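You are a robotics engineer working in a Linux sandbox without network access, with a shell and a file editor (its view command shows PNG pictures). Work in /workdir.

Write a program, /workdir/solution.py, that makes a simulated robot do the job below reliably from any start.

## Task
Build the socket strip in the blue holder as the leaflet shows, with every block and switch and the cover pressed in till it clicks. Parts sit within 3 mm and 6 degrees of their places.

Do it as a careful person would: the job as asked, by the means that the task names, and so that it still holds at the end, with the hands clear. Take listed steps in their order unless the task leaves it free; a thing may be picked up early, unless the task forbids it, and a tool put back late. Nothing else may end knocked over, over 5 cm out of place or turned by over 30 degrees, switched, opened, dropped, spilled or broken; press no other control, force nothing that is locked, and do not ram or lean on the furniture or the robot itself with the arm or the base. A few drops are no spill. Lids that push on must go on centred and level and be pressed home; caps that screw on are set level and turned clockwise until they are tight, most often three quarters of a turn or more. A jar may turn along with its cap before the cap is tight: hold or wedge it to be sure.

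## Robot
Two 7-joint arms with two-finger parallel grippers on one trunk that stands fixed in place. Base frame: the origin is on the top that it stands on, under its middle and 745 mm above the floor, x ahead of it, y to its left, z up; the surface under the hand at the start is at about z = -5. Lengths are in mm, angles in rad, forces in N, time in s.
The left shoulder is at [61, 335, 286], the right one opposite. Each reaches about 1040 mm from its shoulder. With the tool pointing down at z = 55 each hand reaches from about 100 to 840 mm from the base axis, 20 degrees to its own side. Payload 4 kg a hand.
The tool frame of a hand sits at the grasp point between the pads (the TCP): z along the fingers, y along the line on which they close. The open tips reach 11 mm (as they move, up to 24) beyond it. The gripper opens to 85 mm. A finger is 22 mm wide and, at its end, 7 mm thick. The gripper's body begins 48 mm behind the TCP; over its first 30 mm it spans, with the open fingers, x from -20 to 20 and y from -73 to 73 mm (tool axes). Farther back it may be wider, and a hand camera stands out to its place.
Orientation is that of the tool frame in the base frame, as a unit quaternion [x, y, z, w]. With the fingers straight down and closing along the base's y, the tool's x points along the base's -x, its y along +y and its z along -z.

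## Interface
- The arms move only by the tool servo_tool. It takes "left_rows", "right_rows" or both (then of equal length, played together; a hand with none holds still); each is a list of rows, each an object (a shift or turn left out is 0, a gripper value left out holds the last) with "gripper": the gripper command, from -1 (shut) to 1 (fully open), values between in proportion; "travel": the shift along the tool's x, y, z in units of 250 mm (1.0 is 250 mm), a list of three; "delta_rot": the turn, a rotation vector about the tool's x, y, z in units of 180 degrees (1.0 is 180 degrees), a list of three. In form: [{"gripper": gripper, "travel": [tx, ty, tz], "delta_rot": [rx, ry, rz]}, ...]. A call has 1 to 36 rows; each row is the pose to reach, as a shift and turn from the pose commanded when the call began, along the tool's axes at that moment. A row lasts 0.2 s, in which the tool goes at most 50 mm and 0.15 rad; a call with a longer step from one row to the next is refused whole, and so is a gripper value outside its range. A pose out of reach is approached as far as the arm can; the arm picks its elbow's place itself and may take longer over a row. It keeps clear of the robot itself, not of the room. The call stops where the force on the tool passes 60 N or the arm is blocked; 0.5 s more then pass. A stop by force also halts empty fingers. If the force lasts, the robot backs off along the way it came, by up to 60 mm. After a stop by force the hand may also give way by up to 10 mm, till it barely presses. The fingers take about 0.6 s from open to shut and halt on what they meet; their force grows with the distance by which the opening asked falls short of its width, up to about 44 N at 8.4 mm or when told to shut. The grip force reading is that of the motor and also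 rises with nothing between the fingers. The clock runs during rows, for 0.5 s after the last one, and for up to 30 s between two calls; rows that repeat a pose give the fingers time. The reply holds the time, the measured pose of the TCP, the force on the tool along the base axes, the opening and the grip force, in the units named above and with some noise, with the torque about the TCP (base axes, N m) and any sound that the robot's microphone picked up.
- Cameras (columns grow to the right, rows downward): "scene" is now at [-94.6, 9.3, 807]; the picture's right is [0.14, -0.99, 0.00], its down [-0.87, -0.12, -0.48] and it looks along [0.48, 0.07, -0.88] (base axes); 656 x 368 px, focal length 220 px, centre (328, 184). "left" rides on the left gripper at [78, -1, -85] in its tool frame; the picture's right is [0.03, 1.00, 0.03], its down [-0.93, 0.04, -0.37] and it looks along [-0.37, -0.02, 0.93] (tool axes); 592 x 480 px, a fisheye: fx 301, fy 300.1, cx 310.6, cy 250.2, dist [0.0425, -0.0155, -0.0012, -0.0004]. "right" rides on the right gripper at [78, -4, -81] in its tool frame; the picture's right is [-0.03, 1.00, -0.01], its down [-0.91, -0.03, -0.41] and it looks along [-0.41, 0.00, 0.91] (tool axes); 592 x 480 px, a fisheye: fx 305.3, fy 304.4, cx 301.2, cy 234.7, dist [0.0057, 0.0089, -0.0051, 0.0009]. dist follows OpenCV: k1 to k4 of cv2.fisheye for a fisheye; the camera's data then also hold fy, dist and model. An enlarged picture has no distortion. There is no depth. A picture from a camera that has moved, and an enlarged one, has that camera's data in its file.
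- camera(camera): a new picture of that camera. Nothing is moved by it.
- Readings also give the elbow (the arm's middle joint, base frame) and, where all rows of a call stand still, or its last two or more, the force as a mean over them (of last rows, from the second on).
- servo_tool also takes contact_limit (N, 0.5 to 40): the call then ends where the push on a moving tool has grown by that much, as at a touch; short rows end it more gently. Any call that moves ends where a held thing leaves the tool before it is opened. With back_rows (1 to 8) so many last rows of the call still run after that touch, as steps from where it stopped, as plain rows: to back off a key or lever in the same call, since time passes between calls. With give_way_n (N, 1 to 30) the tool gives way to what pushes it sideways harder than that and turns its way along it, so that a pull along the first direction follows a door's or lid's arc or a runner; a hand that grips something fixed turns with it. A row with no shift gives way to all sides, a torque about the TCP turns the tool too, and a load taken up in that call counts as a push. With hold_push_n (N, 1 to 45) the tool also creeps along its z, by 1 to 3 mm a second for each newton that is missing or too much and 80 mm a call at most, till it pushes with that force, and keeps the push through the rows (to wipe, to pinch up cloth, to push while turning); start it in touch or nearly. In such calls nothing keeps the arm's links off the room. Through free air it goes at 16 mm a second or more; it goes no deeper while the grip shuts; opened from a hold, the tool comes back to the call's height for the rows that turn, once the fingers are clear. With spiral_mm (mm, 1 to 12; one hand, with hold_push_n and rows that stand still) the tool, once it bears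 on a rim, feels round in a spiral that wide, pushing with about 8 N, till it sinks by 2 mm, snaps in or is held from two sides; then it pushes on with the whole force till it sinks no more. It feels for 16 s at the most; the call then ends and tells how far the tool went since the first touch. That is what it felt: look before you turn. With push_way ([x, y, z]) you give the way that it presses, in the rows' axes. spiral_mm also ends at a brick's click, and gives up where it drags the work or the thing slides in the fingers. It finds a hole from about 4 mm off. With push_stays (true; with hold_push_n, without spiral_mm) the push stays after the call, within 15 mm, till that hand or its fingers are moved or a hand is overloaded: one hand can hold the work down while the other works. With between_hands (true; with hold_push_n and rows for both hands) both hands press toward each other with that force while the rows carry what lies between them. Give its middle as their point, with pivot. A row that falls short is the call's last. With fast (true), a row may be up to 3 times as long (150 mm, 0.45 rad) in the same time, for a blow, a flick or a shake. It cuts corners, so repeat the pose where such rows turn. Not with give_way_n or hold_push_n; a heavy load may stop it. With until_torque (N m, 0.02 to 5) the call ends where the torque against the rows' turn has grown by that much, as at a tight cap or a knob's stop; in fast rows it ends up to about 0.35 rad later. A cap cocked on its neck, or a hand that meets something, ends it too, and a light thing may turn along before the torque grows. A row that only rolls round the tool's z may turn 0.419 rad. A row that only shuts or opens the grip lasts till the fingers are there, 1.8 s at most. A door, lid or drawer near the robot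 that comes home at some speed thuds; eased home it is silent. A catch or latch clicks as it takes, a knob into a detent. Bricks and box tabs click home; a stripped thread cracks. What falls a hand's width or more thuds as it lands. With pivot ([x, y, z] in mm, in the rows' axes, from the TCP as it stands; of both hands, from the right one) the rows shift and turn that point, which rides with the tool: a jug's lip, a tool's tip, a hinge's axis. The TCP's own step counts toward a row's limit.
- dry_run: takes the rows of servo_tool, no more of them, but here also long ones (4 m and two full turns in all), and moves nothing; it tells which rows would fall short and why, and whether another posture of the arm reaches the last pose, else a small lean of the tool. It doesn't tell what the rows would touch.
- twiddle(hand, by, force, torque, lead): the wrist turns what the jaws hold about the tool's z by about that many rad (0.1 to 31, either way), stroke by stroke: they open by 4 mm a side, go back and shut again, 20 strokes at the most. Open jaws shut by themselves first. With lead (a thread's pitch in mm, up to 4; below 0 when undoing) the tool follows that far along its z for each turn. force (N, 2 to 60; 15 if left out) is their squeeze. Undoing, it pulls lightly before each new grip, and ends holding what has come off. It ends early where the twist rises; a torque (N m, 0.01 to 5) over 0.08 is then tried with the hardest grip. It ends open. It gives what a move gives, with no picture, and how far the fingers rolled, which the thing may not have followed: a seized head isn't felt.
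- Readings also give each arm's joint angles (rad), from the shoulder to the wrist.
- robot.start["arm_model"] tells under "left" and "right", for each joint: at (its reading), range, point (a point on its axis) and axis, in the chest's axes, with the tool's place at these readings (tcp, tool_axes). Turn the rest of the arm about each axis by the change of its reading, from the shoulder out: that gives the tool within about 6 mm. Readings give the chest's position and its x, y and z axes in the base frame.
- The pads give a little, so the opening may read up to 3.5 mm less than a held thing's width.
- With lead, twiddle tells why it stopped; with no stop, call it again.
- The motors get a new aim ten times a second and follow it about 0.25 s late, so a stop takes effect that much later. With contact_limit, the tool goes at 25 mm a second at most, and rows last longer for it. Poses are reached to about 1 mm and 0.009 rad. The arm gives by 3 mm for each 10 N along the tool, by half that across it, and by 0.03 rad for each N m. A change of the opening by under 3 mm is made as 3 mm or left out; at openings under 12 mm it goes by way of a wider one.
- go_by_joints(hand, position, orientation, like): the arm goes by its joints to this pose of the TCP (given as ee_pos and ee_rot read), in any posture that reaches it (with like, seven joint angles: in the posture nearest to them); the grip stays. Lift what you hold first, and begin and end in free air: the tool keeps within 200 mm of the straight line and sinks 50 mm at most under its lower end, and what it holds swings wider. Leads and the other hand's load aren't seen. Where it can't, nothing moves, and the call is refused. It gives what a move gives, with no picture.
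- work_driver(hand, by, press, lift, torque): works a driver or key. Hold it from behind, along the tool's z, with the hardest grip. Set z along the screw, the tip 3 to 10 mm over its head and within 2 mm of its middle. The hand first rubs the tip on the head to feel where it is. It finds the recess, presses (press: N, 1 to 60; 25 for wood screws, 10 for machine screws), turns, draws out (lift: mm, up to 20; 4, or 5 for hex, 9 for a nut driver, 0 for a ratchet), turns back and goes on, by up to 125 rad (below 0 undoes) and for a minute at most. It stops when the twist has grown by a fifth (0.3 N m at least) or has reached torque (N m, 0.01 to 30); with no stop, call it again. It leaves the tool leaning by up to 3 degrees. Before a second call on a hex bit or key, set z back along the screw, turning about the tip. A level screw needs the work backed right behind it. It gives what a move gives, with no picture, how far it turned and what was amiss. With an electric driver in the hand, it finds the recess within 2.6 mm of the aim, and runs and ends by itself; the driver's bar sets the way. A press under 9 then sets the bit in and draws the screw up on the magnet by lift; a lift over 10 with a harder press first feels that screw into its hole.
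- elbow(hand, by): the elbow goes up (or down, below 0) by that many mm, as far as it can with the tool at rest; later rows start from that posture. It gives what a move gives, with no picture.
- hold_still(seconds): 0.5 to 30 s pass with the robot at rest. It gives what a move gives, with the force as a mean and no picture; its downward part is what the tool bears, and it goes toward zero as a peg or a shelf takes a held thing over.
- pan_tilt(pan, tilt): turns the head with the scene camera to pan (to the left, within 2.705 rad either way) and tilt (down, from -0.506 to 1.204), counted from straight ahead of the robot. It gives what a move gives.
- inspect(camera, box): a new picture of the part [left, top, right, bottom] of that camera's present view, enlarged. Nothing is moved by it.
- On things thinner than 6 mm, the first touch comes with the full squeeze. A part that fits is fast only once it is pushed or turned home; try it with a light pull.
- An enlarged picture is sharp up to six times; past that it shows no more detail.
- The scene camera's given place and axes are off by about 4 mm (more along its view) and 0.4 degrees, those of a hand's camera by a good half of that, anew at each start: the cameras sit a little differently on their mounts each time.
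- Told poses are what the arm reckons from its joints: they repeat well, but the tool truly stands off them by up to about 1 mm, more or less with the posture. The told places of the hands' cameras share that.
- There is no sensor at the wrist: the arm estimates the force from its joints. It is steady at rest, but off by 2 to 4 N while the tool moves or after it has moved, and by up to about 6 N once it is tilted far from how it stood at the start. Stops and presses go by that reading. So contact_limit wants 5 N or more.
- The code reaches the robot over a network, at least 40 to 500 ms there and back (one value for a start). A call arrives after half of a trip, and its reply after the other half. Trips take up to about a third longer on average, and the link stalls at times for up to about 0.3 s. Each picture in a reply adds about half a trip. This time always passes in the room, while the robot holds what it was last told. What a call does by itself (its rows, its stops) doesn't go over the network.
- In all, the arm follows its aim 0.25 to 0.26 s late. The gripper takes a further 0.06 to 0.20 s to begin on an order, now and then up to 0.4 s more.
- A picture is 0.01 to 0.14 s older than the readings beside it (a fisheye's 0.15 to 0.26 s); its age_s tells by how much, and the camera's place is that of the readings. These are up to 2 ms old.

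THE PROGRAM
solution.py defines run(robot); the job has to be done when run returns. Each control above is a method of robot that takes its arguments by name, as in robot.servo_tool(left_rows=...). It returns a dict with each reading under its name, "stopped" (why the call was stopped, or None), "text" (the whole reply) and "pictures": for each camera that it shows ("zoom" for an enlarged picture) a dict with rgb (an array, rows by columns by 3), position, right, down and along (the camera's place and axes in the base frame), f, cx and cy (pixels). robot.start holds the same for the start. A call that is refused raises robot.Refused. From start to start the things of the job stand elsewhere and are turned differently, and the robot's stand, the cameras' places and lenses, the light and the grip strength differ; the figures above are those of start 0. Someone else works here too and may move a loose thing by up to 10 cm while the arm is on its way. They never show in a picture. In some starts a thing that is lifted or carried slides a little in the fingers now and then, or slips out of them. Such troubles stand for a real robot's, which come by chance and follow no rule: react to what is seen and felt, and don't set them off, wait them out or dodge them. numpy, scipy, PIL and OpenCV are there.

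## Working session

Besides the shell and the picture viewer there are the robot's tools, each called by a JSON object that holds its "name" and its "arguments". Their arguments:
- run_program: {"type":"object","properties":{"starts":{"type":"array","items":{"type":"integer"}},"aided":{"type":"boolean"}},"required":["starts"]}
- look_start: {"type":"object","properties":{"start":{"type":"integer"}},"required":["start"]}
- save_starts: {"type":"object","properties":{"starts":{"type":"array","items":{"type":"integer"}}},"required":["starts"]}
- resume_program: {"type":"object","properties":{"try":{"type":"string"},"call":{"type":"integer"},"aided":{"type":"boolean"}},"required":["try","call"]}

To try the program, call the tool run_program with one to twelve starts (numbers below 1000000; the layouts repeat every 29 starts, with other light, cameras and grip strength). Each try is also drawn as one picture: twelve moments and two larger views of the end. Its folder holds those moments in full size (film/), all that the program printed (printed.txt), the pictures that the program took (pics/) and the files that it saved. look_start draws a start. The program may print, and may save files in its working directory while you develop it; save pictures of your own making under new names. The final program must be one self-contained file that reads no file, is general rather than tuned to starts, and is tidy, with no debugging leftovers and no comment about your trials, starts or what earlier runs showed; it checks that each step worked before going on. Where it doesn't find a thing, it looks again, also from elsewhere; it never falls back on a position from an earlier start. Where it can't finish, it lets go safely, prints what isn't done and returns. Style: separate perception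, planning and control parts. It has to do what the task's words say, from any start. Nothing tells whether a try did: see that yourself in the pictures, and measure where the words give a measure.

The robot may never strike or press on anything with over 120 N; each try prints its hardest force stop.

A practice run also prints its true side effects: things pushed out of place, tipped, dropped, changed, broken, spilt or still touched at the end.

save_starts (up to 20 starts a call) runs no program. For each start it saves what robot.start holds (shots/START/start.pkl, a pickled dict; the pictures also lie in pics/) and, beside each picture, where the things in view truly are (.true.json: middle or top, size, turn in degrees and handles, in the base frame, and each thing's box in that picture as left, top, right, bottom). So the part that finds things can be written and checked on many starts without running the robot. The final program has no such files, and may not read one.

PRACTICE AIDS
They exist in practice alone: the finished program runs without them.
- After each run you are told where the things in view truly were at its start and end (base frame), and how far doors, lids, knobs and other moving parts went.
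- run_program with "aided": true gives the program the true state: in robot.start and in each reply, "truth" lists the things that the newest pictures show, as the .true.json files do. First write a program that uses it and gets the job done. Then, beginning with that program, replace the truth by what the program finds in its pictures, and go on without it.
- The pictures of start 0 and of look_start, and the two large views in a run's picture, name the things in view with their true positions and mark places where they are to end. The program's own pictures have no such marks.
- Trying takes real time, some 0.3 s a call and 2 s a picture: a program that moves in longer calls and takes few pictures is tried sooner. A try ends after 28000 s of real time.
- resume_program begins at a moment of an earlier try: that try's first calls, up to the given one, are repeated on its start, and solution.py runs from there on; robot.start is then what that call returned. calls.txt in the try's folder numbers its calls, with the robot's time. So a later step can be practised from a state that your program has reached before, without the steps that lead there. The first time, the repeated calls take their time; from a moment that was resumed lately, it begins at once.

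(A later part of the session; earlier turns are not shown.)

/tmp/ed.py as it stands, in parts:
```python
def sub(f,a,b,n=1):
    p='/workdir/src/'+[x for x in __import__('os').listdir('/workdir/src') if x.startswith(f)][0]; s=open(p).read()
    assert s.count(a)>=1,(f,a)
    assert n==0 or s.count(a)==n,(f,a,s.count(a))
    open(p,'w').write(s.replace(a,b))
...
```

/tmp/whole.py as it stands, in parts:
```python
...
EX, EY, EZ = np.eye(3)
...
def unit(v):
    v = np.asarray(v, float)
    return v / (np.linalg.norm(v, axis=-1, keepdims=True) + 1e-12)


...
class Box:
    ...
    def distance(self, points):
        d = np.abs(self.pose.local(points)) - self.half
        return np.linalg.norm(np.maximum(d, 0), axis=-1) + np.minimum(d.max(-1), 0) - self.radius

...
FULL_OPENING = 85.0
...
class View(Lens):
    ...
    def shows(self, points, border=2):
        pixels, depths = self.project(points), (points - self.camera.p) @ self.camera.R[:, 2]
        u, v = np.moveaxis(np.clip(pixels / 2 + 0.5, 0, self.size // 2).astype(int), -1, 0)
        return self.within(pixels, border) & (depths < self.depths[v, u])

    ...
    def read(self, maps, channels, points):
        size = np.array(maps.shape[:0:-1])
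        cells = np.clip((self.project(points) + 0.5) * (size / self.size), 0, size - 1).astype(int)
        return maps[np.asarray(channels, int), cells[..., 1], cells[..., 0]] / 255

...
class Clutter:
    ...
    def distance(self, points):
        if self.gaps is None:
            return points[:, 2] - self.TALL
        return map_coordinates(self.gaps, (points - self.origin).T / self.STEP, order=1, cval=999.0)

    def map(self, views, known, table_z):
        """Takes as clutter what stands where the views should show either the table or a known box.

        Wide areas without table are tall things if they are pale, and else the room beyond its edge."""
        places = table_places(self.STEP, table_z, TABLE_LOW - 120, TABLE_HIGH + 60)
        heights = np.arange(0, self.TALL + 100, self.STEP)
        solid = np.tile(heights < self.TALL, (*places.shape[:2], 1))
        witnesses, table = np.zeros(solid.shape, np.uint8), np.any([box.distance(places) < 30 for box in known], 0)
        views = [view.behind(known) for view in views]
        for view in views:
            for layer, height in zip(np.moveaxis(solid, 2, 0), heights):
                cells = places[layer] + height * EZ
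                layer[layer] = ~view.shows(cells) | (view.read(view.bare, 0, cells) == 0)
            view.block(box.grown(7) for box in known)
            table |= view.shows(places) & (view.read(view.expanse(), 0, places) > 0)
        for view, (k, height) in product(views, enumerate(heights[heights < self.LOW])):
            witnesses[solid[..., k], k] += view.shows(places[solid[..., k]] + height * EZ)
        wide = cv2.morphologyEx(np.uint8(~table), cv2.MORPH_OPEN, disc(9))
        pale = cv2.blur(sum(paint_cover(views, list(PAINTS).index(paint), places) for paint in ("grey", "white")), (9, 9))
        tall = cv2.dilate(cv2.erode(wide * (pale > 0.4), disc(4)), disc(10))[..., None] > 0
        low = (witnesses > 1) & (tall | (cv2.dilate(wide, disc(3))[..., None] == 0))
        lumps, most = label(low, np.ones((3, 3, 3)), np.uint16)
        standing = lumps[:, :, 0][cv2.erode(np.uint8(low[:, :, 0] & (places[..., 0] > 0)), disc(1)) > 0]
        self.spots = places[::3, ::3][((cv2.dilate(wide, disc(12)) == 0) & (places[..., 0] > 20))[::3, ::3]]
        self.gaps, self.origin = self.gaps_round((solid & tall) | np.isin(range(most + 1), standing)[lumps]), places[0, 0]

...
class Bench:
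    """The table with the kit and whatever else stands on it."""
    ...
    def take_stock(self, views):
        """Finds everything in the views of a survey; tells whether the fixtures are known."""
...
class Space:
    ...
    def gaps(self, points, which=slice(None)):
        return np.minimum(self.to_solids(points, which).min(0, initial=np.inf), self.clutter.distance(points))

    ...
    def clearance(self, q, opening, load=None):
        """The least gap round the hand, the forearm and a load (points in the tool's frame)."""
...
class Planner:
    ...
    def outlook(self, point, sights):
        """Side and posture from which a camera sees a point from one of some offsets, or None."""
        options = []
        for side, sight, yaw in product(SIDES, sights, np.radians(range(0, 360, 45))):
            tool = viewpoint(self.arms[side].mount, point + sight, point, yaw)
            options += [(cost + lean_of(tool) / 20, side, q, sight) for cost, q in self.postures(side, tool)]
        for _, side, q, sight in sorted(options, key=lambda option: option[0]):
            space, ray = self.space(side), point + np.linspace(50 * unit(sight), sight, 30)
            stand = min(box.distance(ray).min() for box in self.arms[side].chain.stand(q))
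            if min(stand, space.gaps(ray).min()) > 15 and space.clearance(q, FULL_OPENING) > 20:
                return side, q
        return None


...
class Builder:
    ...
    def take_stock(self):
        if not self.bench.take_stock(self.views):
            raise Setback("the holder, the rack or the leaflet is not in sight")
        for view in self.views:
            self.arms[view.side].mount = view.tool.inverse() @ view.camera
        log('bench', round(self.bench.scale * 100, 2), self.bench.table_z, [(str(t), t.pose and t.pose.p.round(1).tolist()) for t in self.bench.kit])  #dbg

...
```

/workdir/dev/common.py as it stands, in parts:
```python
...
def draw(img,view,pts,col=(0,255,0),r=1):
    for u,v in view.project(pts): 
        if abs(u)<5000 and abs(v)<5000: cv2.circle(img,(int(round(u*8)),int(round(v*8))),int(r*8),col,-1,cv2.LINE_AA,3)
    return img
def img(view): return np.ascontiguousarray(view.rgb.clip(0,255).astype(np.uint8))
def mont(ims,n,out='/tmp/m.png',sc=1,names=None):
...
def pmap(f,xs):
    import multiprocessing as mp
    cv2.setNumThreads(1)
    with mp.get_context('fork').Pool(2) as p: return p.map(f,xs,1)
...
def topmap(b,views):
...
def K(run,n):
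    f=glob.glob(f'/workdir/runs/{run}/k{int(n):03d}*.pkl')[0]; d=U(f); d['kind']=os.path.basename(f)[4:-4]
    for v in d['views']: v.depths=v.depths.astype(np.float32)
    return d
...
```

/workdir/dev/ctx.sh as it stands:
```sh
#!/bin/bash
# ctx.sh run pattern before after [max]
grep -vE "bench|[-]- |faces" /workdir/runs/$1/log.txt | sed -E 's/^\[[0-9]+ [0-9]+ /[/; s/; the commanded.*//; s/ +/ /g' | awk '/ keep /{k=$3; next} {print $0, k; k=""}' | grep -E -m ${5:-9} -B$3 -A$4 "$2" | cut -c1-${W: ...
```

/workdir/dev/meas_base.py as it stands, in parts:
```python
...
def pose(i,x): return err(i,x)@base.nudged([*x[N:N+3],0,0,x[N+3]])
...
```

```bash
cd /workdir && cat dev/ed.py; cat > /tmp/e.py <<'E'
exec(open('/workdir/dev/ed.py').read())
sub('38','''        witnesses, table = np.zeros(solid.shape, np.uint8), np.any([box.distance(places) < 30 for box in known], 0)
''','''        witnesses, unexplained = np.zeros(solid.shape, np.uint8), np.zeros_like(solid)
        table = np.any([box.distance(places) < 30 for box in known], 0)
''')
sub('38','''            witnesses[solid[..., k], k] += view.shows(places[solid[..., k]] + height * EZ)
''','''            cells = places[solid[..., k]] + height * EZ
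            witnesses[solid[..., k], k] += view.shows(cells)
            unexplained[solid[..., k], k] |= view.shows(view.camera.p + 10 * (cells - view.camera.p))
''')
sub('38','low = (witnesses > 1) & (tall','low = (witnesses > 1) & unexplained & (tall')
sub('55','''        for _, side, q, sight in sorted(options, key=lambda option: option[0]):
            space, ray = self.space(side), point + np.linspace(50 * unit(sight), sight, 30)
            stand = min(box.distance(ray).min() for box in self.arms[side].chain.stand(q))
            if min(stand, space.gaps(ray).min()) > 15 and space.clearance(q, FULL_OPENING) > 20:
''','''        for leeway, (_, side, q, sight) in product((15, -np.inf), sorted(options, key=lambda option: option[0])):
            space, ray = self.space(side), point + np.linspace(50 * unit(sight), sight, 30)
            stand = min(box.distance(ray).min() for box in self.arms[side].chain.stand(q))
            if stand > 15 and space.gaps(ray).min() > leeway and space.clearance(q, FULL_OPENING) > 20:
''')
sub('55','''sees a point from one of some offsets, or None."""''','''sees a point from one of some offsets, unhindered if it can; or None."""''')
E
python /tmp/e.py; cat > /tmp/t.py <<'E'
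exec(open('/workdir/dev/common.py').read())
def log(*a): pass
def f(s):
    d=K(f'029_start{s}',1); V=d['views']; b=Bench(); ok=b.take_stock(V); print(s,ok,b.leaflet.pose.p,b.table_z,flush=True)
    return topmap(b,V)
ss=list(range(58,70))
mont(pmap(f,ss),3,sc=.7,names=ss)
E
time python /tmp/t.py
```

```text
def sub(f,a,b,n=1):
    p='/workdir/src/'+[x for x in __import__('os').listdir('/workdir/src') if x.startswith(f)][0]; s=open(p).read()
    assert s.count(a)>=1,(f,a)
    assert n==0 or s.count(a)==n,(f,a,s.count(a))
    open(p,'w').write(s.replace(a,b))
def between(f,a,b,new):
    p='/workdir/src/'+[x for x in __import__('os').listdir('/workdir/src') if x.startswith(f)][0]; s=open(p).read()
    i=s.index(a); j=s.index(b,i+1) if b else len(s)
    open(p,'w').write(s[:i]+new+s[j:])
58 True [540.87 208.97  -5.  ] -5.364375232052945
59 True [452.96 247.6   -5.  ] -5.918024063289778
60 True [521.71 160.38  -5.  ] -8.82012121685289
61 True [551.79 182.    -5.  ] 0.14561962577463583
62 True [492.86 123.08  -5.  ] -6.12134571693293
63 True [536.14 -80.49  -5.  ] -9.83325753603526
64 True [467.73  78.19  -5.  ] -7.406267102464585
65 True [533.82   3.92  -5.  ] -4.226705861297012
66 True [506.24  91.72  -5.  ] -5.133564575950709
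67 True [539.37  38.89  -5.  ] -7.074631185437009
68 True [523.   110.15  -5.  ] -8.983560000706058
69 True [539.4  -20.17  -5.  ] -7.4077477516233055
real	2m38.978s
user	5m7.398s
sys	0m1.730s
```

```bash
cd /workdir && W=200 dev/ctx.sh 029_start60 "SETBACK" 7 2 4 | head -70
```

```text
[c698] push 24 [273.2 467.9 62. ] [-0.1, -0.4, 15.0] True 0.57 
[c699] proud 1.27 from [272.91 467.67 60.73] 
[c704] confirm yellow switch 1 0.9 [-0.07 0.27 -0. ] 0.03 True at [376.65 108.7 -1.51] k060confirm
[c704] route yellow switch 103.37 8 [('l', 40, 25, 0, 377, 109), ('l', 50, 25, 0, 362, -2), ('l', 10, 15, 6, 362, -2), ('l', 10, 15, 6, 268, 404)] 
[c709] confirm yellow switch 1 0.86 [-0.21 0.26 0. ] 0.08 True at [376.44 108.96 -1.51] k061confirm
[c713] grip 24.65 24.8 
[c715] EVENT go_by_joints stopped (left hand): the held thing left the tool 
[c717] SETBACK the left arm fell short: stopped (left hand): the held thing left the tool 
[c763] strays 362 [0.74, 0.63, 0.63, 0.63, 0.63, 0.63, 0.63, 0.63] k063drop
[c763] stray yellow switch 4 0.56 [461.49 12.9 -1.33] [1. 0.01 0.02] 
--
[c779] stray yellow switch 4 0.62 [311.5 82.43 -1.06] [ 1. -0.01 -0.05] 
[c795] strays 246 [0.93, 0.93, 0.93, 0.93, 0.77, 0.68, 0.61, 0.59] k065drop
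[c795] stray yellow switch 4 0.76 [461.2 12.87 -0.73] [ 1. -0.01 0.02] 
[c811] strays 2139 [0.67, 0.6, 0.58, 0.57, 0.56, 0.56, 0.52, 0.51] k066drop
[c811] stray yellow switch 4 0.57 [281.04 307.95 13.32] [0.04 0.22 0.97] 
[c811] route yellow switch 106.04 8 [('l', 32, 25, 12, 281, 308), ('l', 27, 25, 12, 146, 592), ('l', 10, 25, 5, 146, 592), ('l', 10, 25, 5, 268, 404)] 
[c815] confirm yellow switch 1 0.41 [ 1.69 -0.25 0.23] 4.56 False at [282.73 307.69 13.55] k067confirm
[c815] SETBACK the yellow switch is not where it was 
[c860] strays 739 [0.53, 0.53, 0.49, 0.48, 0.48, 0.46, 0.43, 0.39] k069drop
[c860] stray yellow switch 4 0.38 [278.92 373.42 8.08] [ 0.72 -0.49 0.49] 
--
[c889] strays 540 [0.66, 0.66, 0.66, 0.66, 0.66, 0.66, 0.66, 0.62] k071drop
[c889] stray yellow switch 4 0.49 [311.6 82.12 -1.29] [ 1. 0.01 -0.01] 
[c905] strays 838 [0.67, 0.65, 0.57, 0.56, 0.56, 0.56, 0.55, 0.54] k072drop
[c905] stray yellow switch 4 0.56 [276.97 542.14 33.52] [-0.02 0.22 -0.97] 
[c905] route yellow switch 168.04 66 [('l', 50, 25, 5, 277, 542), ('l', 40, 25, 5, 56, 484), ('l', 40, 25, 0, 56, 484), ('l', 50, 25, 0, 542, 466), ('l', 10, 25, 5, 542, 466), ('l', 10, 25, 5, 268, 40
[c909] confirm yellow switch 1 0.5 [0.57 2.03 0.29] 7.13 False at [277.54 544.17 33.81] k073confirm
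[c913] grip 24.65 0.0 
[c914] SETBACK the fingers missed the yellow switch 
[c960] strays 497 [0.42, 0.41, 0.4, 0.4, 0.39, 0.38, 0.37, 0.37] k075drop
[c960] stray yellow switch 4 0.33 [278.98 536.83 43.64] [ 0.61 0.44 -0.66] 
--
[c1221] stray yellow switch 4 0.41 [419.3 224.09 21.05] [ 0.85 -0.14 -0.51] 
[c1237] strays 78 [0.36, 0.36, 0.35, 0.31, 0.3, 0.3, 0.29, 0.29] k093drop
[c1237] stray yellow switch 4 0.31 [528.19 767.83 13.15] [0.07 0.99 0.08] 
[c1249] strays 480 [0.34, 0.3, 0.3, 0.29, 0.29, 0.28, 0.28, 0.28] k094drop
[c1249] stray yellow switch 3 0.25 [561.54 370.66 45.02] [ 1. -0.06 0.02] 
[c1265] strays 475 [0.25, 0.24, 0.24, 0.24, 0.24, 0.23, 0.23, 0.22] k095drop
[c1265] stray yellow switch 4 0.2 [669.21 653.92 2.57] [ 0.89 -0.43 -0.16] 
[c1265] SETBACK the yellow switch is nowhere to be seen 
[c1294] SETBACK the yellow switch is nowhere to be seen k096survey
[c1323] SETBACK the yellow switch is nowhere to be seen k097survey
```

View /tmp/m.png

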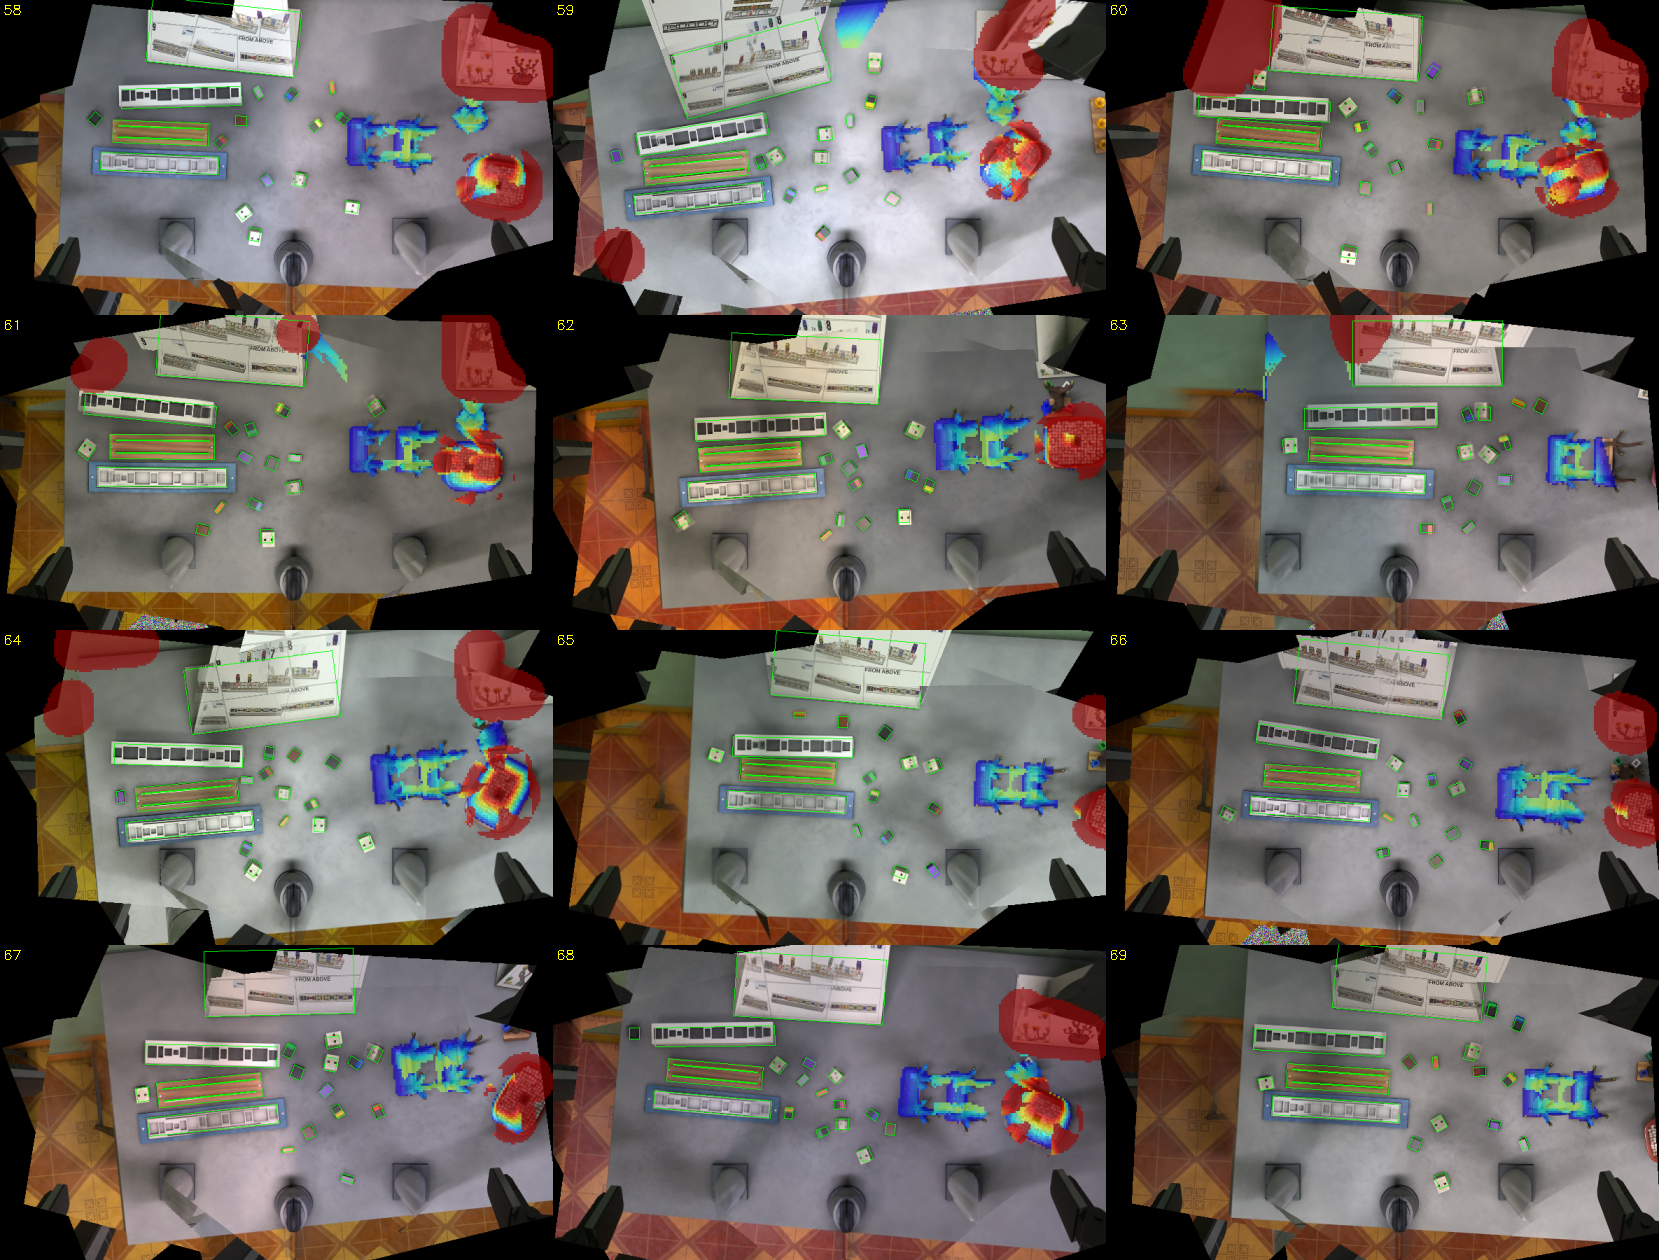

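```bash
cd /workdir && sed -n 1,142p src/35_search.py; sed -n 165,260p src/35_search.py
```

```text
# ======================================================================
# Perception: finding things
# ======================================================================

TABLE_LOW, TABLE_HIGH = np.array([-40, -620]), np.array([680, 780])
NOMINAL_TABLE_Z = -5.0
LEAST_LIKENESS, GOOD_LIKENESS = 0.42, 0.5


def table_places(step, z, low=TABLE_LOW, high=TABLE_HIGH):
    return grid(np.arange(low[0], high[0], step), np.arange(low[1], high[1], step), [z])[:, :, 0]


def yaws(step, span=360, rest=Pose()):
    """A pose turned about the vertical in steps of some degrees."""
    return [rest.turned(EZ * angle) for angle in np.radians(np.arange(-span / 2, span / 2, step))]


def sharpest(views, point, count):
    showing = [view for view in views if view.shows(point[None], 15 * view.density(point))[0]]
    return sorted(showing, key=lambda view: -view.density(point))[:count]


def paint_cover(views, paint, places):
    """For each place the share of a paint (given by its number) in the views that show the place."""
    seen = np.array([view.shows(places) for view in views])
    shares = np.array([view.read(view.paints, paint, places) for view in views])
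    return ((shares * seen).sum(0) / (seen.sum(0) + 0.5)).astype(np.float32)


def paint_peaks(views, shape, z, count):
    """The few poses at the height z in which the paints on top of a long, flat thing fit best."""
    step, margin = 4.0, 60
    places = table_places(step, z)
    covers = {paint: np.pad(cv2.GaussianBlur(paint_cover(views, paint, places + EZ * shape.dabs[0, 2]), (0, 0), 0.6),
                            margin) for paint in set(shape.dabs[:, 6])}
    (rows, columns), peaks = places.shape[:2], []
    for rest in yaws(2):
        corners = np.round(rest(shape.dabs[:, :3])[:, :2] / step).astype(int) + margin
        score = sum(covers[paint][i:i + rows, j:j + columns] for (i, j), paint in zip(corners, shape.dabs[:, 6]))
        for _ in range(count):
            i, j = np.unravel_index(score.argmax(), score.shape)
            peaks.append((score[i, j], rest.moved(places[i, j])))
            score[max(i - 4, 0):i + 5, max(j - 4, 0):j + 5] = 0
    chosen = []
    for _, pose in sorted(peaks, key=lambda peak: -peak[0]):
        if len(chosen) < count and all(np.greater(pose.gap(other), (16, 0.2)).any() for other in chosen):
            chosen.append(pose)
    return chosen


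class Template:
    """Some edges and the dabs of a shape in each of several rests (poses over the origin)."""

    def __init__(self, shape, rests):
        edges = shape.edges[::len(shape.edges) // 120 + 1]
        self.count = len(rests)
        self.edges = Edges.join(edges.placed(rest) for rest in rests)
        self.dabs = np.concatenate([np.hstack([rest(shape.dabs[:, :3]), shape.dabs[:, 3:6] @ rest.R.T, shape.dabs[:, 6:]])
                                    for rest in rests])

    def scores(self, views, places, slack):
        """How well each rest fits the views at each of some places that lie close together."""
        middle, sums, counts = places.mean(0), np.zeros((2, self.count, len(places))), np.zeros((2, self.count, 1))
        for view in views:
            eye, maps = view.camera.p - middle, view.evidence(slack * view.f[0] / view.camera.p[2])
            angles = np.round(heading(view.trace(self.edges, Pose(middle))[1].T) * DIRECTIONS / np.pi) % DIRECTIONS
            cues = [(self.edges.points, self.edges.facing(eye), len(PAINTS) + angles),
                    (self.dabs[:, :3], self.dabs[:, 3:6] @ unit(eye) > 0.25, self.dabs[:, 6])]
            for k, (points, facing, channels) in enumerate(cues):
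                shown = facing & view.shows(points + middle, 15)
                owners = np.repeat(np.eye(self.count, dtype=np.float32), len(shown) // self.count, 1)[:, shown]
                sums[k] += owners @ view.sweep(maps, channels[shown], points[shown], places)
                counts[k] += owners.sum(1, keepdims=True)
        return (sums / (counts + [[[40]], [[2]]])).mean(0)


def rough_poses(views, shape, rests, places, slack):
    """For each patch of the places the best placement of a shape, the best first."""
    template, found = Template(shape, rests), []
    while len(places):
        close = np.abs(places - places[0] - 30 * EX).max(1) < 36
        patch, places = places[close], places[~close]
        scores = template.scores(sharpest(views, patch.mean(0), 4), patch, slack)
        rest, place = np.unravel_index(scores.argmax(), scores.shape)
        found.append((scores.max(), rests[rest].moved(patch[place])))
    return [pose for _, pose in sorted(found, key=lambda entry: -entry[0])]


def fit_level(views, shape, pose, reaches, rise=0.0):
    """Refines the pose of a thing that rests on a level top."""
    shift, swivel = 2 * reaches[0], 2 * reaches[0] / np.linalg.norm(shape.half)

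    def posed(x):
        return pose.turned(EZ * x[3]).moved(x[:3])

    x, share = fit_edges(views, lambda i, x: (shape.edges_in(views[i], posed(x)), posed(x)),
                         lambda i, x, points: posed(x)(points), (shift, shift, rise, swivel), reaches)
    return posed(x), share


def fit_free(views, shape, pose, reaches):
    """Refines the pose of a thing that may lie at any angle."""
    radii = np.sqrt(shape.half @ shape.half - shape.half ** 2)
    return fit_pose(views, shape, pose, reaches[0] / np.array([1, 1, 1, *radii]), reaches)[0]


def outline_match(views, shape, pose, reach=0.6):
    """From 0 to 1, how many of the edges that a shape should show in a pose are there."""
    seen = [(view, shape.edges_in(view, pose)) for view in views]
    hits = [match_edges(view, edges, pose, reach)[2] for view, edges in seen if len(edges)]
    return np.concatenate([np.zeros(len(shape.edges) // 20), *hits]).mean()


def likeness(views, shape, pose):
    """From 0 to 1, how well both the outline and the colours in the views agree with a pose."""
    seen = [(view, shape.dabs_in(view, pose)) for view in views]
    colours = [view.read(view.paints, dabs[:, 6], pose(dabs[:, :3])) for view, dabs in seen]
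    return outline_match(views, shape, pose) * (0.2 + 0.8 * np.concatenate([[0.5], *colours]).mean())


def best_fit(views, shape, poses, reaches):
    """The likeness and pose of the best among some rough poses, after each is refined."""
    fits = [(-1.0, None)]
    for pose in poses:
        chosen = sharpest(views, pose.p, 5)
        pose = fit_level(chosen, shape, pose, reaches)[0]
        fits.append((likeness(chosen, shape, pose), pose))
    return max(fits, key=lambda fit: fit[0])


def find_flat(views, shape, z, count=6):
    """Likeness and pose of a long, flat thing whose origin is at the height z."""
    return best_fit(views, shape, paint_peaks(views, shape, z, count), (8, 6, 4, 3, 2, 1.5))


def rough_base(views):
    """Likeness, pose and scale of the base in its blue holder."""
    return max(((*find_flat(views, base_shape().at_scale(scale), NOMINAL_TABLE_Z - TABLE_Z * scale, 2), scale)
                for scale in (0.9, 0.94, 0.98, 1.02, 1.06, 1.1)), key=lambda fit: fit[0])


def standing_free(views, shape, pose):
    """The share of the table close round a block that is bare."""
    up = np.abs(pose.R[2]) > 0.7
    ring = shape.body.grown(np.where(up, -99, 7)).placed(pose).surface(5)
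    ring = ring[shape.body.placed(pose).distance(ring) > 6]
    return bare_cover(views, ring - EZ * shape.half[up]).mean()


def island_map(views, places):
    """Which of the places (4 mm apart) have something small on them, with bare table round it."""
    bare = bare_cover(views, places).astype(np.float32)
    rings = [disc(radius) - np.pad(disc(radius - 1), 1) for radius in (6, 7, 9)]
    free = np.max([cv2.filter2D(bare, -1, ring / ring.sum()) for ring in rings], 0)
    covered = np.max([(1 - view.read(view.bare, 0, places)) * view.shows(places) for view in views], 0)
    return (free > 0.6) & (cv2.blur(covered, (7, 7)) > 0.5)


def block_sightings(views, shape, paint, places, islands):
    """Likeness and pose for each of the places that may show a certain block."""
    cover = paint_cover(views, list(PAINTS).index(paint), places + EZ * 1.5 * shape.half.min())
    likely = places[islands & (cv2.dilate(cover, disc(5)) > 0.15)]
    fits = [best_fit(views, shape, [pose], (4, 3, 2, 1.5))
            for pose in rough_poses(views, shape, block_rests(shape), likely, 3)
            if standing_free(views, shape, pose) > 0.55]
    return [(score * standing_free(views, shape, pose), pose) for score, pose in fits]


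def tumbles(shape, last):
    """Ways in which a fallen thing may lie, in groups that differ in their yaw; a long one keeps near its last heading."""
    if shape.long:
        return [yaws(2, 24, Pose(R=turn(EZ * heading(last.R[:, 0])) @ turn(EY * pitch) @ turn(EX * roll)))
                for pitch, roll in product((0, 0.04, -0.04), np.radians(range(-90, 90, 15)))]
    ups = unit(np.tan(Box(Pose(), (2, 2, 2)).surface(1) * np.pi / 8) + 1e-6 * EX)
    return [yaws(15, rest=Pose(R=swing(up, EZ))) for up in ups[ups @ (1, 0.01, 0) > 0]]


def stray_sighting(views, shape, last, places, floor):
    """Likeness and pose of a fallen thing whose middle is at one of some places."""
    if not shape.long:
        places = places[sum(paint_cover(views, paint, places) for paint in set(shape.dabs[:, 6])) > 0.5]
    fits = [(-1.0, -1.0, None)]
    for rests in tumbles(shape, last):
        for pose in rough_poses(views, shape, rests, places, 3)[:2]:
            pose = fit_free(views, shape, pose, CLOSE_REACHES)
            score = likeness(views, shape, pose)
            if shape.body.placed(pose).corners()[:, 2].min() > floor - 4:
                fits.append((score + 0.3 * mark_evidence(views, shape, pose, shape.marks), score, pose))
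    log('strays', len(places), sorted([round(float(s[0]), 2) for s in fits])[::-1][:8])  #dbg
    return max(fits, key=lambda fit: fit[0])[1:]


def mark_evidence(views, shape, pose, marks):
    """Above 0 if those of the marks that should be seen in this pose are there, below 0 if they are missing."""
    seen = [(view, shape.edges_in(view, pose, marks)) for view in views]
    hits = np.concatenate([[]] + [match_edges(view, edges, pose, 0.5)[2] for view, edges in seen if len(edges)])
    return (hits - 0.3).sum() / (len(hits) + 10)


def sort_out_faces(views, shape, pose, trust):
    """The pose of a block after trying every way of laying it in the place where it was seen."""
    level, fits = pose.R[:, np.abs(pose.R[2]).argmin()], []
    foot = pose.p - EZ * (np.abs(pose.R[2]) @ shape.half)
    for tip, span in ((EX * 0, 180), (EX * np.pi, 180), (EY * QUARTER, 360), (EX * QUARTER, 360)):
        face = Pose(foot).turned(tip).turned(EZ * heading(level))
        for rest in yaws(90, span, face.raised(np.abs(face.R[2]) @ shape.half)):
            fit = fit_level(views, shape, rest, CLOSE_REACHES)[0]
            fit = min(fit, fit @ Pose(R=turn(EZ * np.pi)), key=lambda twin: twin.gap(pose)[1])
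            score = likeness(views, shape, fit)
            merit = score + 0.5 * mark_evidence(views, shape, fit, shape.marks) + trust * (fit.gap(pose)[1] < 0.5)
            fits.append((merit, score, fit))
    log('faces', sorted([(round(float(m), 2), round(float(s), 2), round(np.degrees(f.gap(pose)[1]))) for m, s, f in fits])[::-1][:3])  #dbg
    return max(fits, key=lambda fit: fit[0])[2]


def fit_hold(views, shape, hold):
    """The tool's pose in the frame of a held part, which may have slid between the pads, or None."""
    across, tool, fits = np.abs(hold.R[:, 1]), views[0].tool, []
    keep('hold', views, (shape, hold))  #dbg
    guesses = [(0.3, 0, 0, 0.1)] + [(2, shift, angle, 0.02 * (shift == angle))
                                    for shift, angle in product((0, 4, -4, 8, -8), (0, 0.2, -0.2))]
    for slack, shift, angle, bonus in guesses:
        spread = [*np.maximum(slack * (1 - across), 0.2), *(0.001 + across * slack / np.linalg.norm(shape.half))]
        start = tool @ Pose(EX * shift).turned(EY * angle * BLOCK_TOP / shape.half.max(), FINGERTIPS) @ hold.inverse()
        pose = fit_pose(views, shape, start, spread, CLOSE_REACHES[-2 if slack < 1 else 2:])[0]
        fits.append((outline_match(views, shape, pose, 0.3) + bonus, pose.inverse() @ tool))
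    log('hold', [(round(float(s), 2), (h.inverse().p - hold.inverse().p).round(1).tolist(), round(float(np.degrees(rotvec_of(h.R.T @ hold.R)[1])), 1)) for s, h in [fits[0], max(fits[1:], key=lambda f: f[0])]])  #dbg
    score, hold = max(fits, key=lambda fit: fit[0])
    return hold if score > LEAST_LIKENESS else None
```

```bash
cd /workdir && cat > /tmp/t.py <<'E'
exec(open('/workdir/dev/common.py').read())
ims=[];n=[]
for k in (63,65):
    d=K('029_start60',k); print(d['extra'][1])
    for v in d['views']:
        ims.append(draw(img(v),v,np.array([[511,75,11.]]),(255,0,0),2)); n.append(k)
mont(ims,4,sc=.7,names=n)
E
python /tmp/t.py; grep -n "drop" runs/029_start60/log.txt | head -3
```

```text
[372.34  81.15  10.79]
[372.34 -68.85  10.79]
342:[1438 1592 c763] keep k063drop
345:[1467 1619 c779] keep k064drop
348:[1495 1645 c795] keep k065drop
```

View /tmp/m.png

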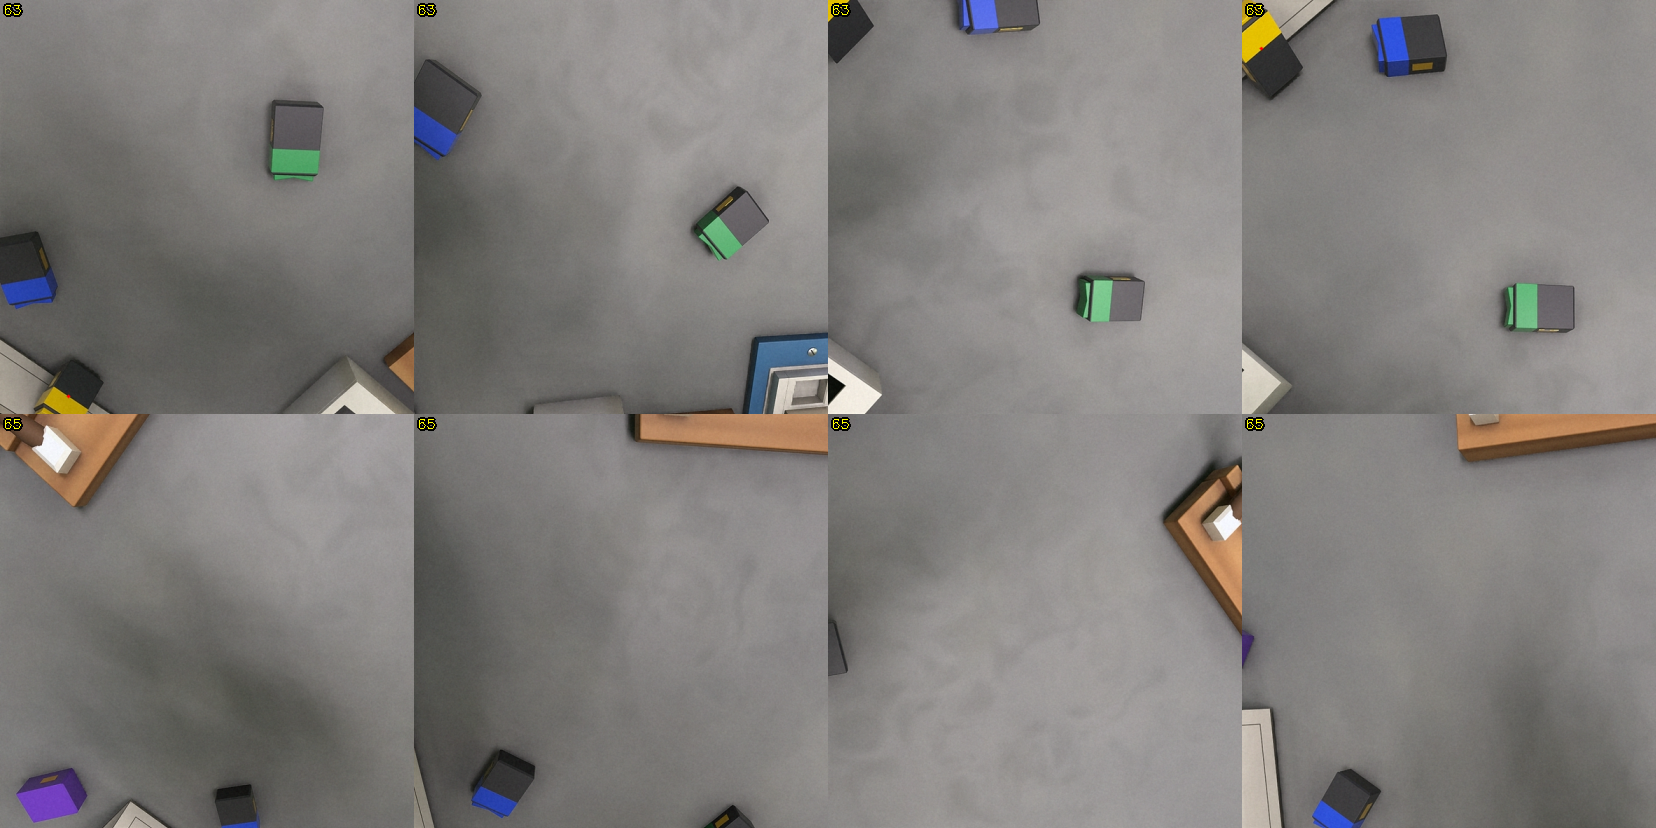

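```bash
cd /workdir && W=220 dev/ctx.sh 029_start66 "does not go home" 42 16 1
```

```text
[c345] route breaker 120.11 36 [('l', 40, 17, 5, 192, -47), ('l', 50, 17, 5, 398, -74), ('r', 10, 17, 5, 398, -74), ('r', 10, 17, 5, 235, 372)] 
[c349] confirm breaker 1 0.84 [-0.11 -0.69 0. ] 0.04 True at [192.33 -47.74 3.38] k026confirm
[c353] grip 16.98 16.8 
[c360] hold [(0.93, [0.2, 0.2, 0.0], 0.0), (0.85, [0.4, 0.2, -0.2], -0.2)] k027hold
[c368] route breaker 66.13 2 [('r', 10, 17, 5, 398, -74), ('r', 10, 17, 5, 235, 372)] 
[c373] confirm breaker 1 0.74 [ 1.09 -0.11 -0. ] 0.05 True at [399.09 -74.11 10.93] k028confirm
[c377] grip 16.98 17.2 
[c381] hold [(0.85, [-0.1, 0.1, -0.1], 0.1), (0.81, [0.3, 0.1, -0.9], -0.0)] k029hold
[c383] base 1 0.4 [ 0.36 0.27 -0. ] -93.82 at [227.37 256.46 12.16] k030base
[c389] insert 11.14 4.14 [ 0.34 -0.05 7.7 ] 
[c391] press left 14.0 [ -0. -10.64 21.38] 
[c401] push 8 [230.3 372.8 68.3] [-0.3, 0.4, 7.6] False 0.21 
[c402] push 12 [230.2 373.3 67. ] [-0.2, 0.9, 11.3] False 0.29 
[c403] push 16 [230.4 372.6 66.2] [0.2, 0.6, 14.9] False 0.22 
[c404] push 20 [230.4 373.4 65.3] [-0.7, 1.0, 18.5] False 0.22 
[c405] EVENT servo_tool None snap 
[c405] push 24 [230.4 372.6 61.6] [-1.7, -0.4, 21.4] True 0.27 
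[c406] proud -1.45 from [230.3 372.96 63.05] 
[c411] confirm lamp 1 0.87 [0.79 0.44 0. ] 179.76 False at [204.55 34.58 0.55] k031confirm
[c415] confirm lamp 2 0.91 [-0.2 -0.33 -0. ] 0.05 True at [204.36 34.25 0.55] k032confirm
[c415] route lamp 109.47 35 [('l', 40, 11, 0, 204, 34), ('l', 50, 11, 0, 398, -74), ('r', 0, 11, 5, 398, -74), ('r', 0, 11, 5, 234, 354)] 
[c419] confirm lamp 1 0.88 [ 0.04 -0.48 0. ] 0.15 True at [204.4 33.77 0.55] k033confirm
[c423] grip 11.32 11.6 
[c430] hold [(0.89, [0.0, -0.0, -0.2], -0.2), (0.83, [0.8, -0.0, -1.2], -0.0)] k034hold
[c438] route lamp 63.38 2 [('r', 0, 11, 5, 398, -74), ('r', 0, 11, 5, 234, 354)] 
[c444] confirm lamp 1 0.84 [ 0.96 -0.68 -0. ] 0.55 True at [398.96 -74.68 10.93] k035confirm
[c448] grip 11.32 11.2 
[c452] hold [(0.85, [-0.1, 0.3, -0.1], 0.2), (0.74, [0.3, 0.4, -0.7], 0.0)] k036hold
[c454] base 1 0.52 [ 0.15 0.61 -0. ] -93.83 at [227.51 257.07 12.16] k037base
[c460] insert 11.14 6.14 [0.73 0.58 8.67] 
[c462] press left 14.0 [ -0. -10.64 18.83] 
[c472] push 8 [229.3 355.3 59.4] [1.3, 0.6, -1.4] False 0.34 
[c473] push 12 [229.4 354.8 52.6] [0.7, 1.3, 11.8] False 0.51 
[c474] push 16 [229.4 354.8 52.5] [0.4, 1.1, 17.1] False 0.51 
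[c475] push 20 [229.4 354.8 52.5] [0.3, 1.2, 18.0] False 0.51 
[c476] push 24 [229.4 354.8 52.5] [0.5, -2.3, 24.3] False 0.64 
[c477] push 28 [229.3 354.8 52.4] [1.5, -1.4, 27.2] False 0.78 
[c478] push 33 [229.2 354.8 52.4] [1.5, -1.5, 30.9] False 0.78 
[c479] push 39 [229.2 354.7 52.3] [1.1, -1.6, 39.9] False 0.9 
[c480] push 45 [229.2 354.7 52.3] [1.0, -1.7, 46.4] False 1.06 
[c481] push 52 [229.2 354.7 52.2] [0.6, -2.3, 51.7] False 1.06 
[c482] proud -8.3 from [229.23 355.12 60.5 ] 
[c483] SETBACK the lamp does not go home 
[c528] strays 1901 [0.73, 0.73, 0.73, 0.71, 0.67, 0.66, 0.65, 0.64] k039drop
[c528] stray lamp 4 0.59 [307.75 379.43 4.68] [ 0.45 -0.89 0. ] 
[c528] route lamp 187.82 59 [('l', 0, 32, 10, 308, 379), ('l', 27, 32, 10, 344, 448), ('l', 63, 11, 6, 344, 448), ('l', 27, 11, 6, 234, 355)] 
[c532] confirm lamp 1 0.59 [ 0.28 -0.12 0.49] 3.59 False at [308.03 379.31 5.17] k040confirm
[c536] grip 32.08 0.0 
[c537] SETBACK the fingers missed the lamp 
[c583] strays 2158 [0.86, 0.85, 0.85, 0.79, 0.78, 0.77, 0.77, 0.76] k042drop
[c583] stray lamp 4 0.7 [236.69 348.38 17.4 ] [ 0.03 -1. -0.03] 
[c583] route lamp 198.73 82 [('l', 25, 32, 22, 237, 348), ('l', 27, 32, 22, 344, 448), ('l', 63, 11, 6, 344, 448), ('l', 27, 11, 6, 234, 355)] 
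[c587] confirm lamp 1 0.86 [ 0.51 -0.51 0.7 ] 2.44 False at [237.2 347.86 18.1 ] k043confirm
[c594] grip 32.08 0.0 
[c595] SETBACK the fingers missed the lamp 
[c641] strays 2246 [0.84, 0.84, 0.83, 0.83, 0.83, 0.83, 0.74, 0.73] k045drop
[c641] stray lamp 4 0.68 [235.74 348.16 17.24] [-0.01 -1. -0.01] 
[c641] route lamp 207.1 89 [('l', 40, 32, 22, 236, 348), ('l', 40, 32, 22, 344, 448), ('l', 63, 11, 6, 344, 448), ('l', 27, 11, 6, 234, 355)] 
[c645] confirm lamp 1 0.84 [ 0.58 -1. 0.57] 1.32 False at [236.32 347.16 17.81] k046confirm
```

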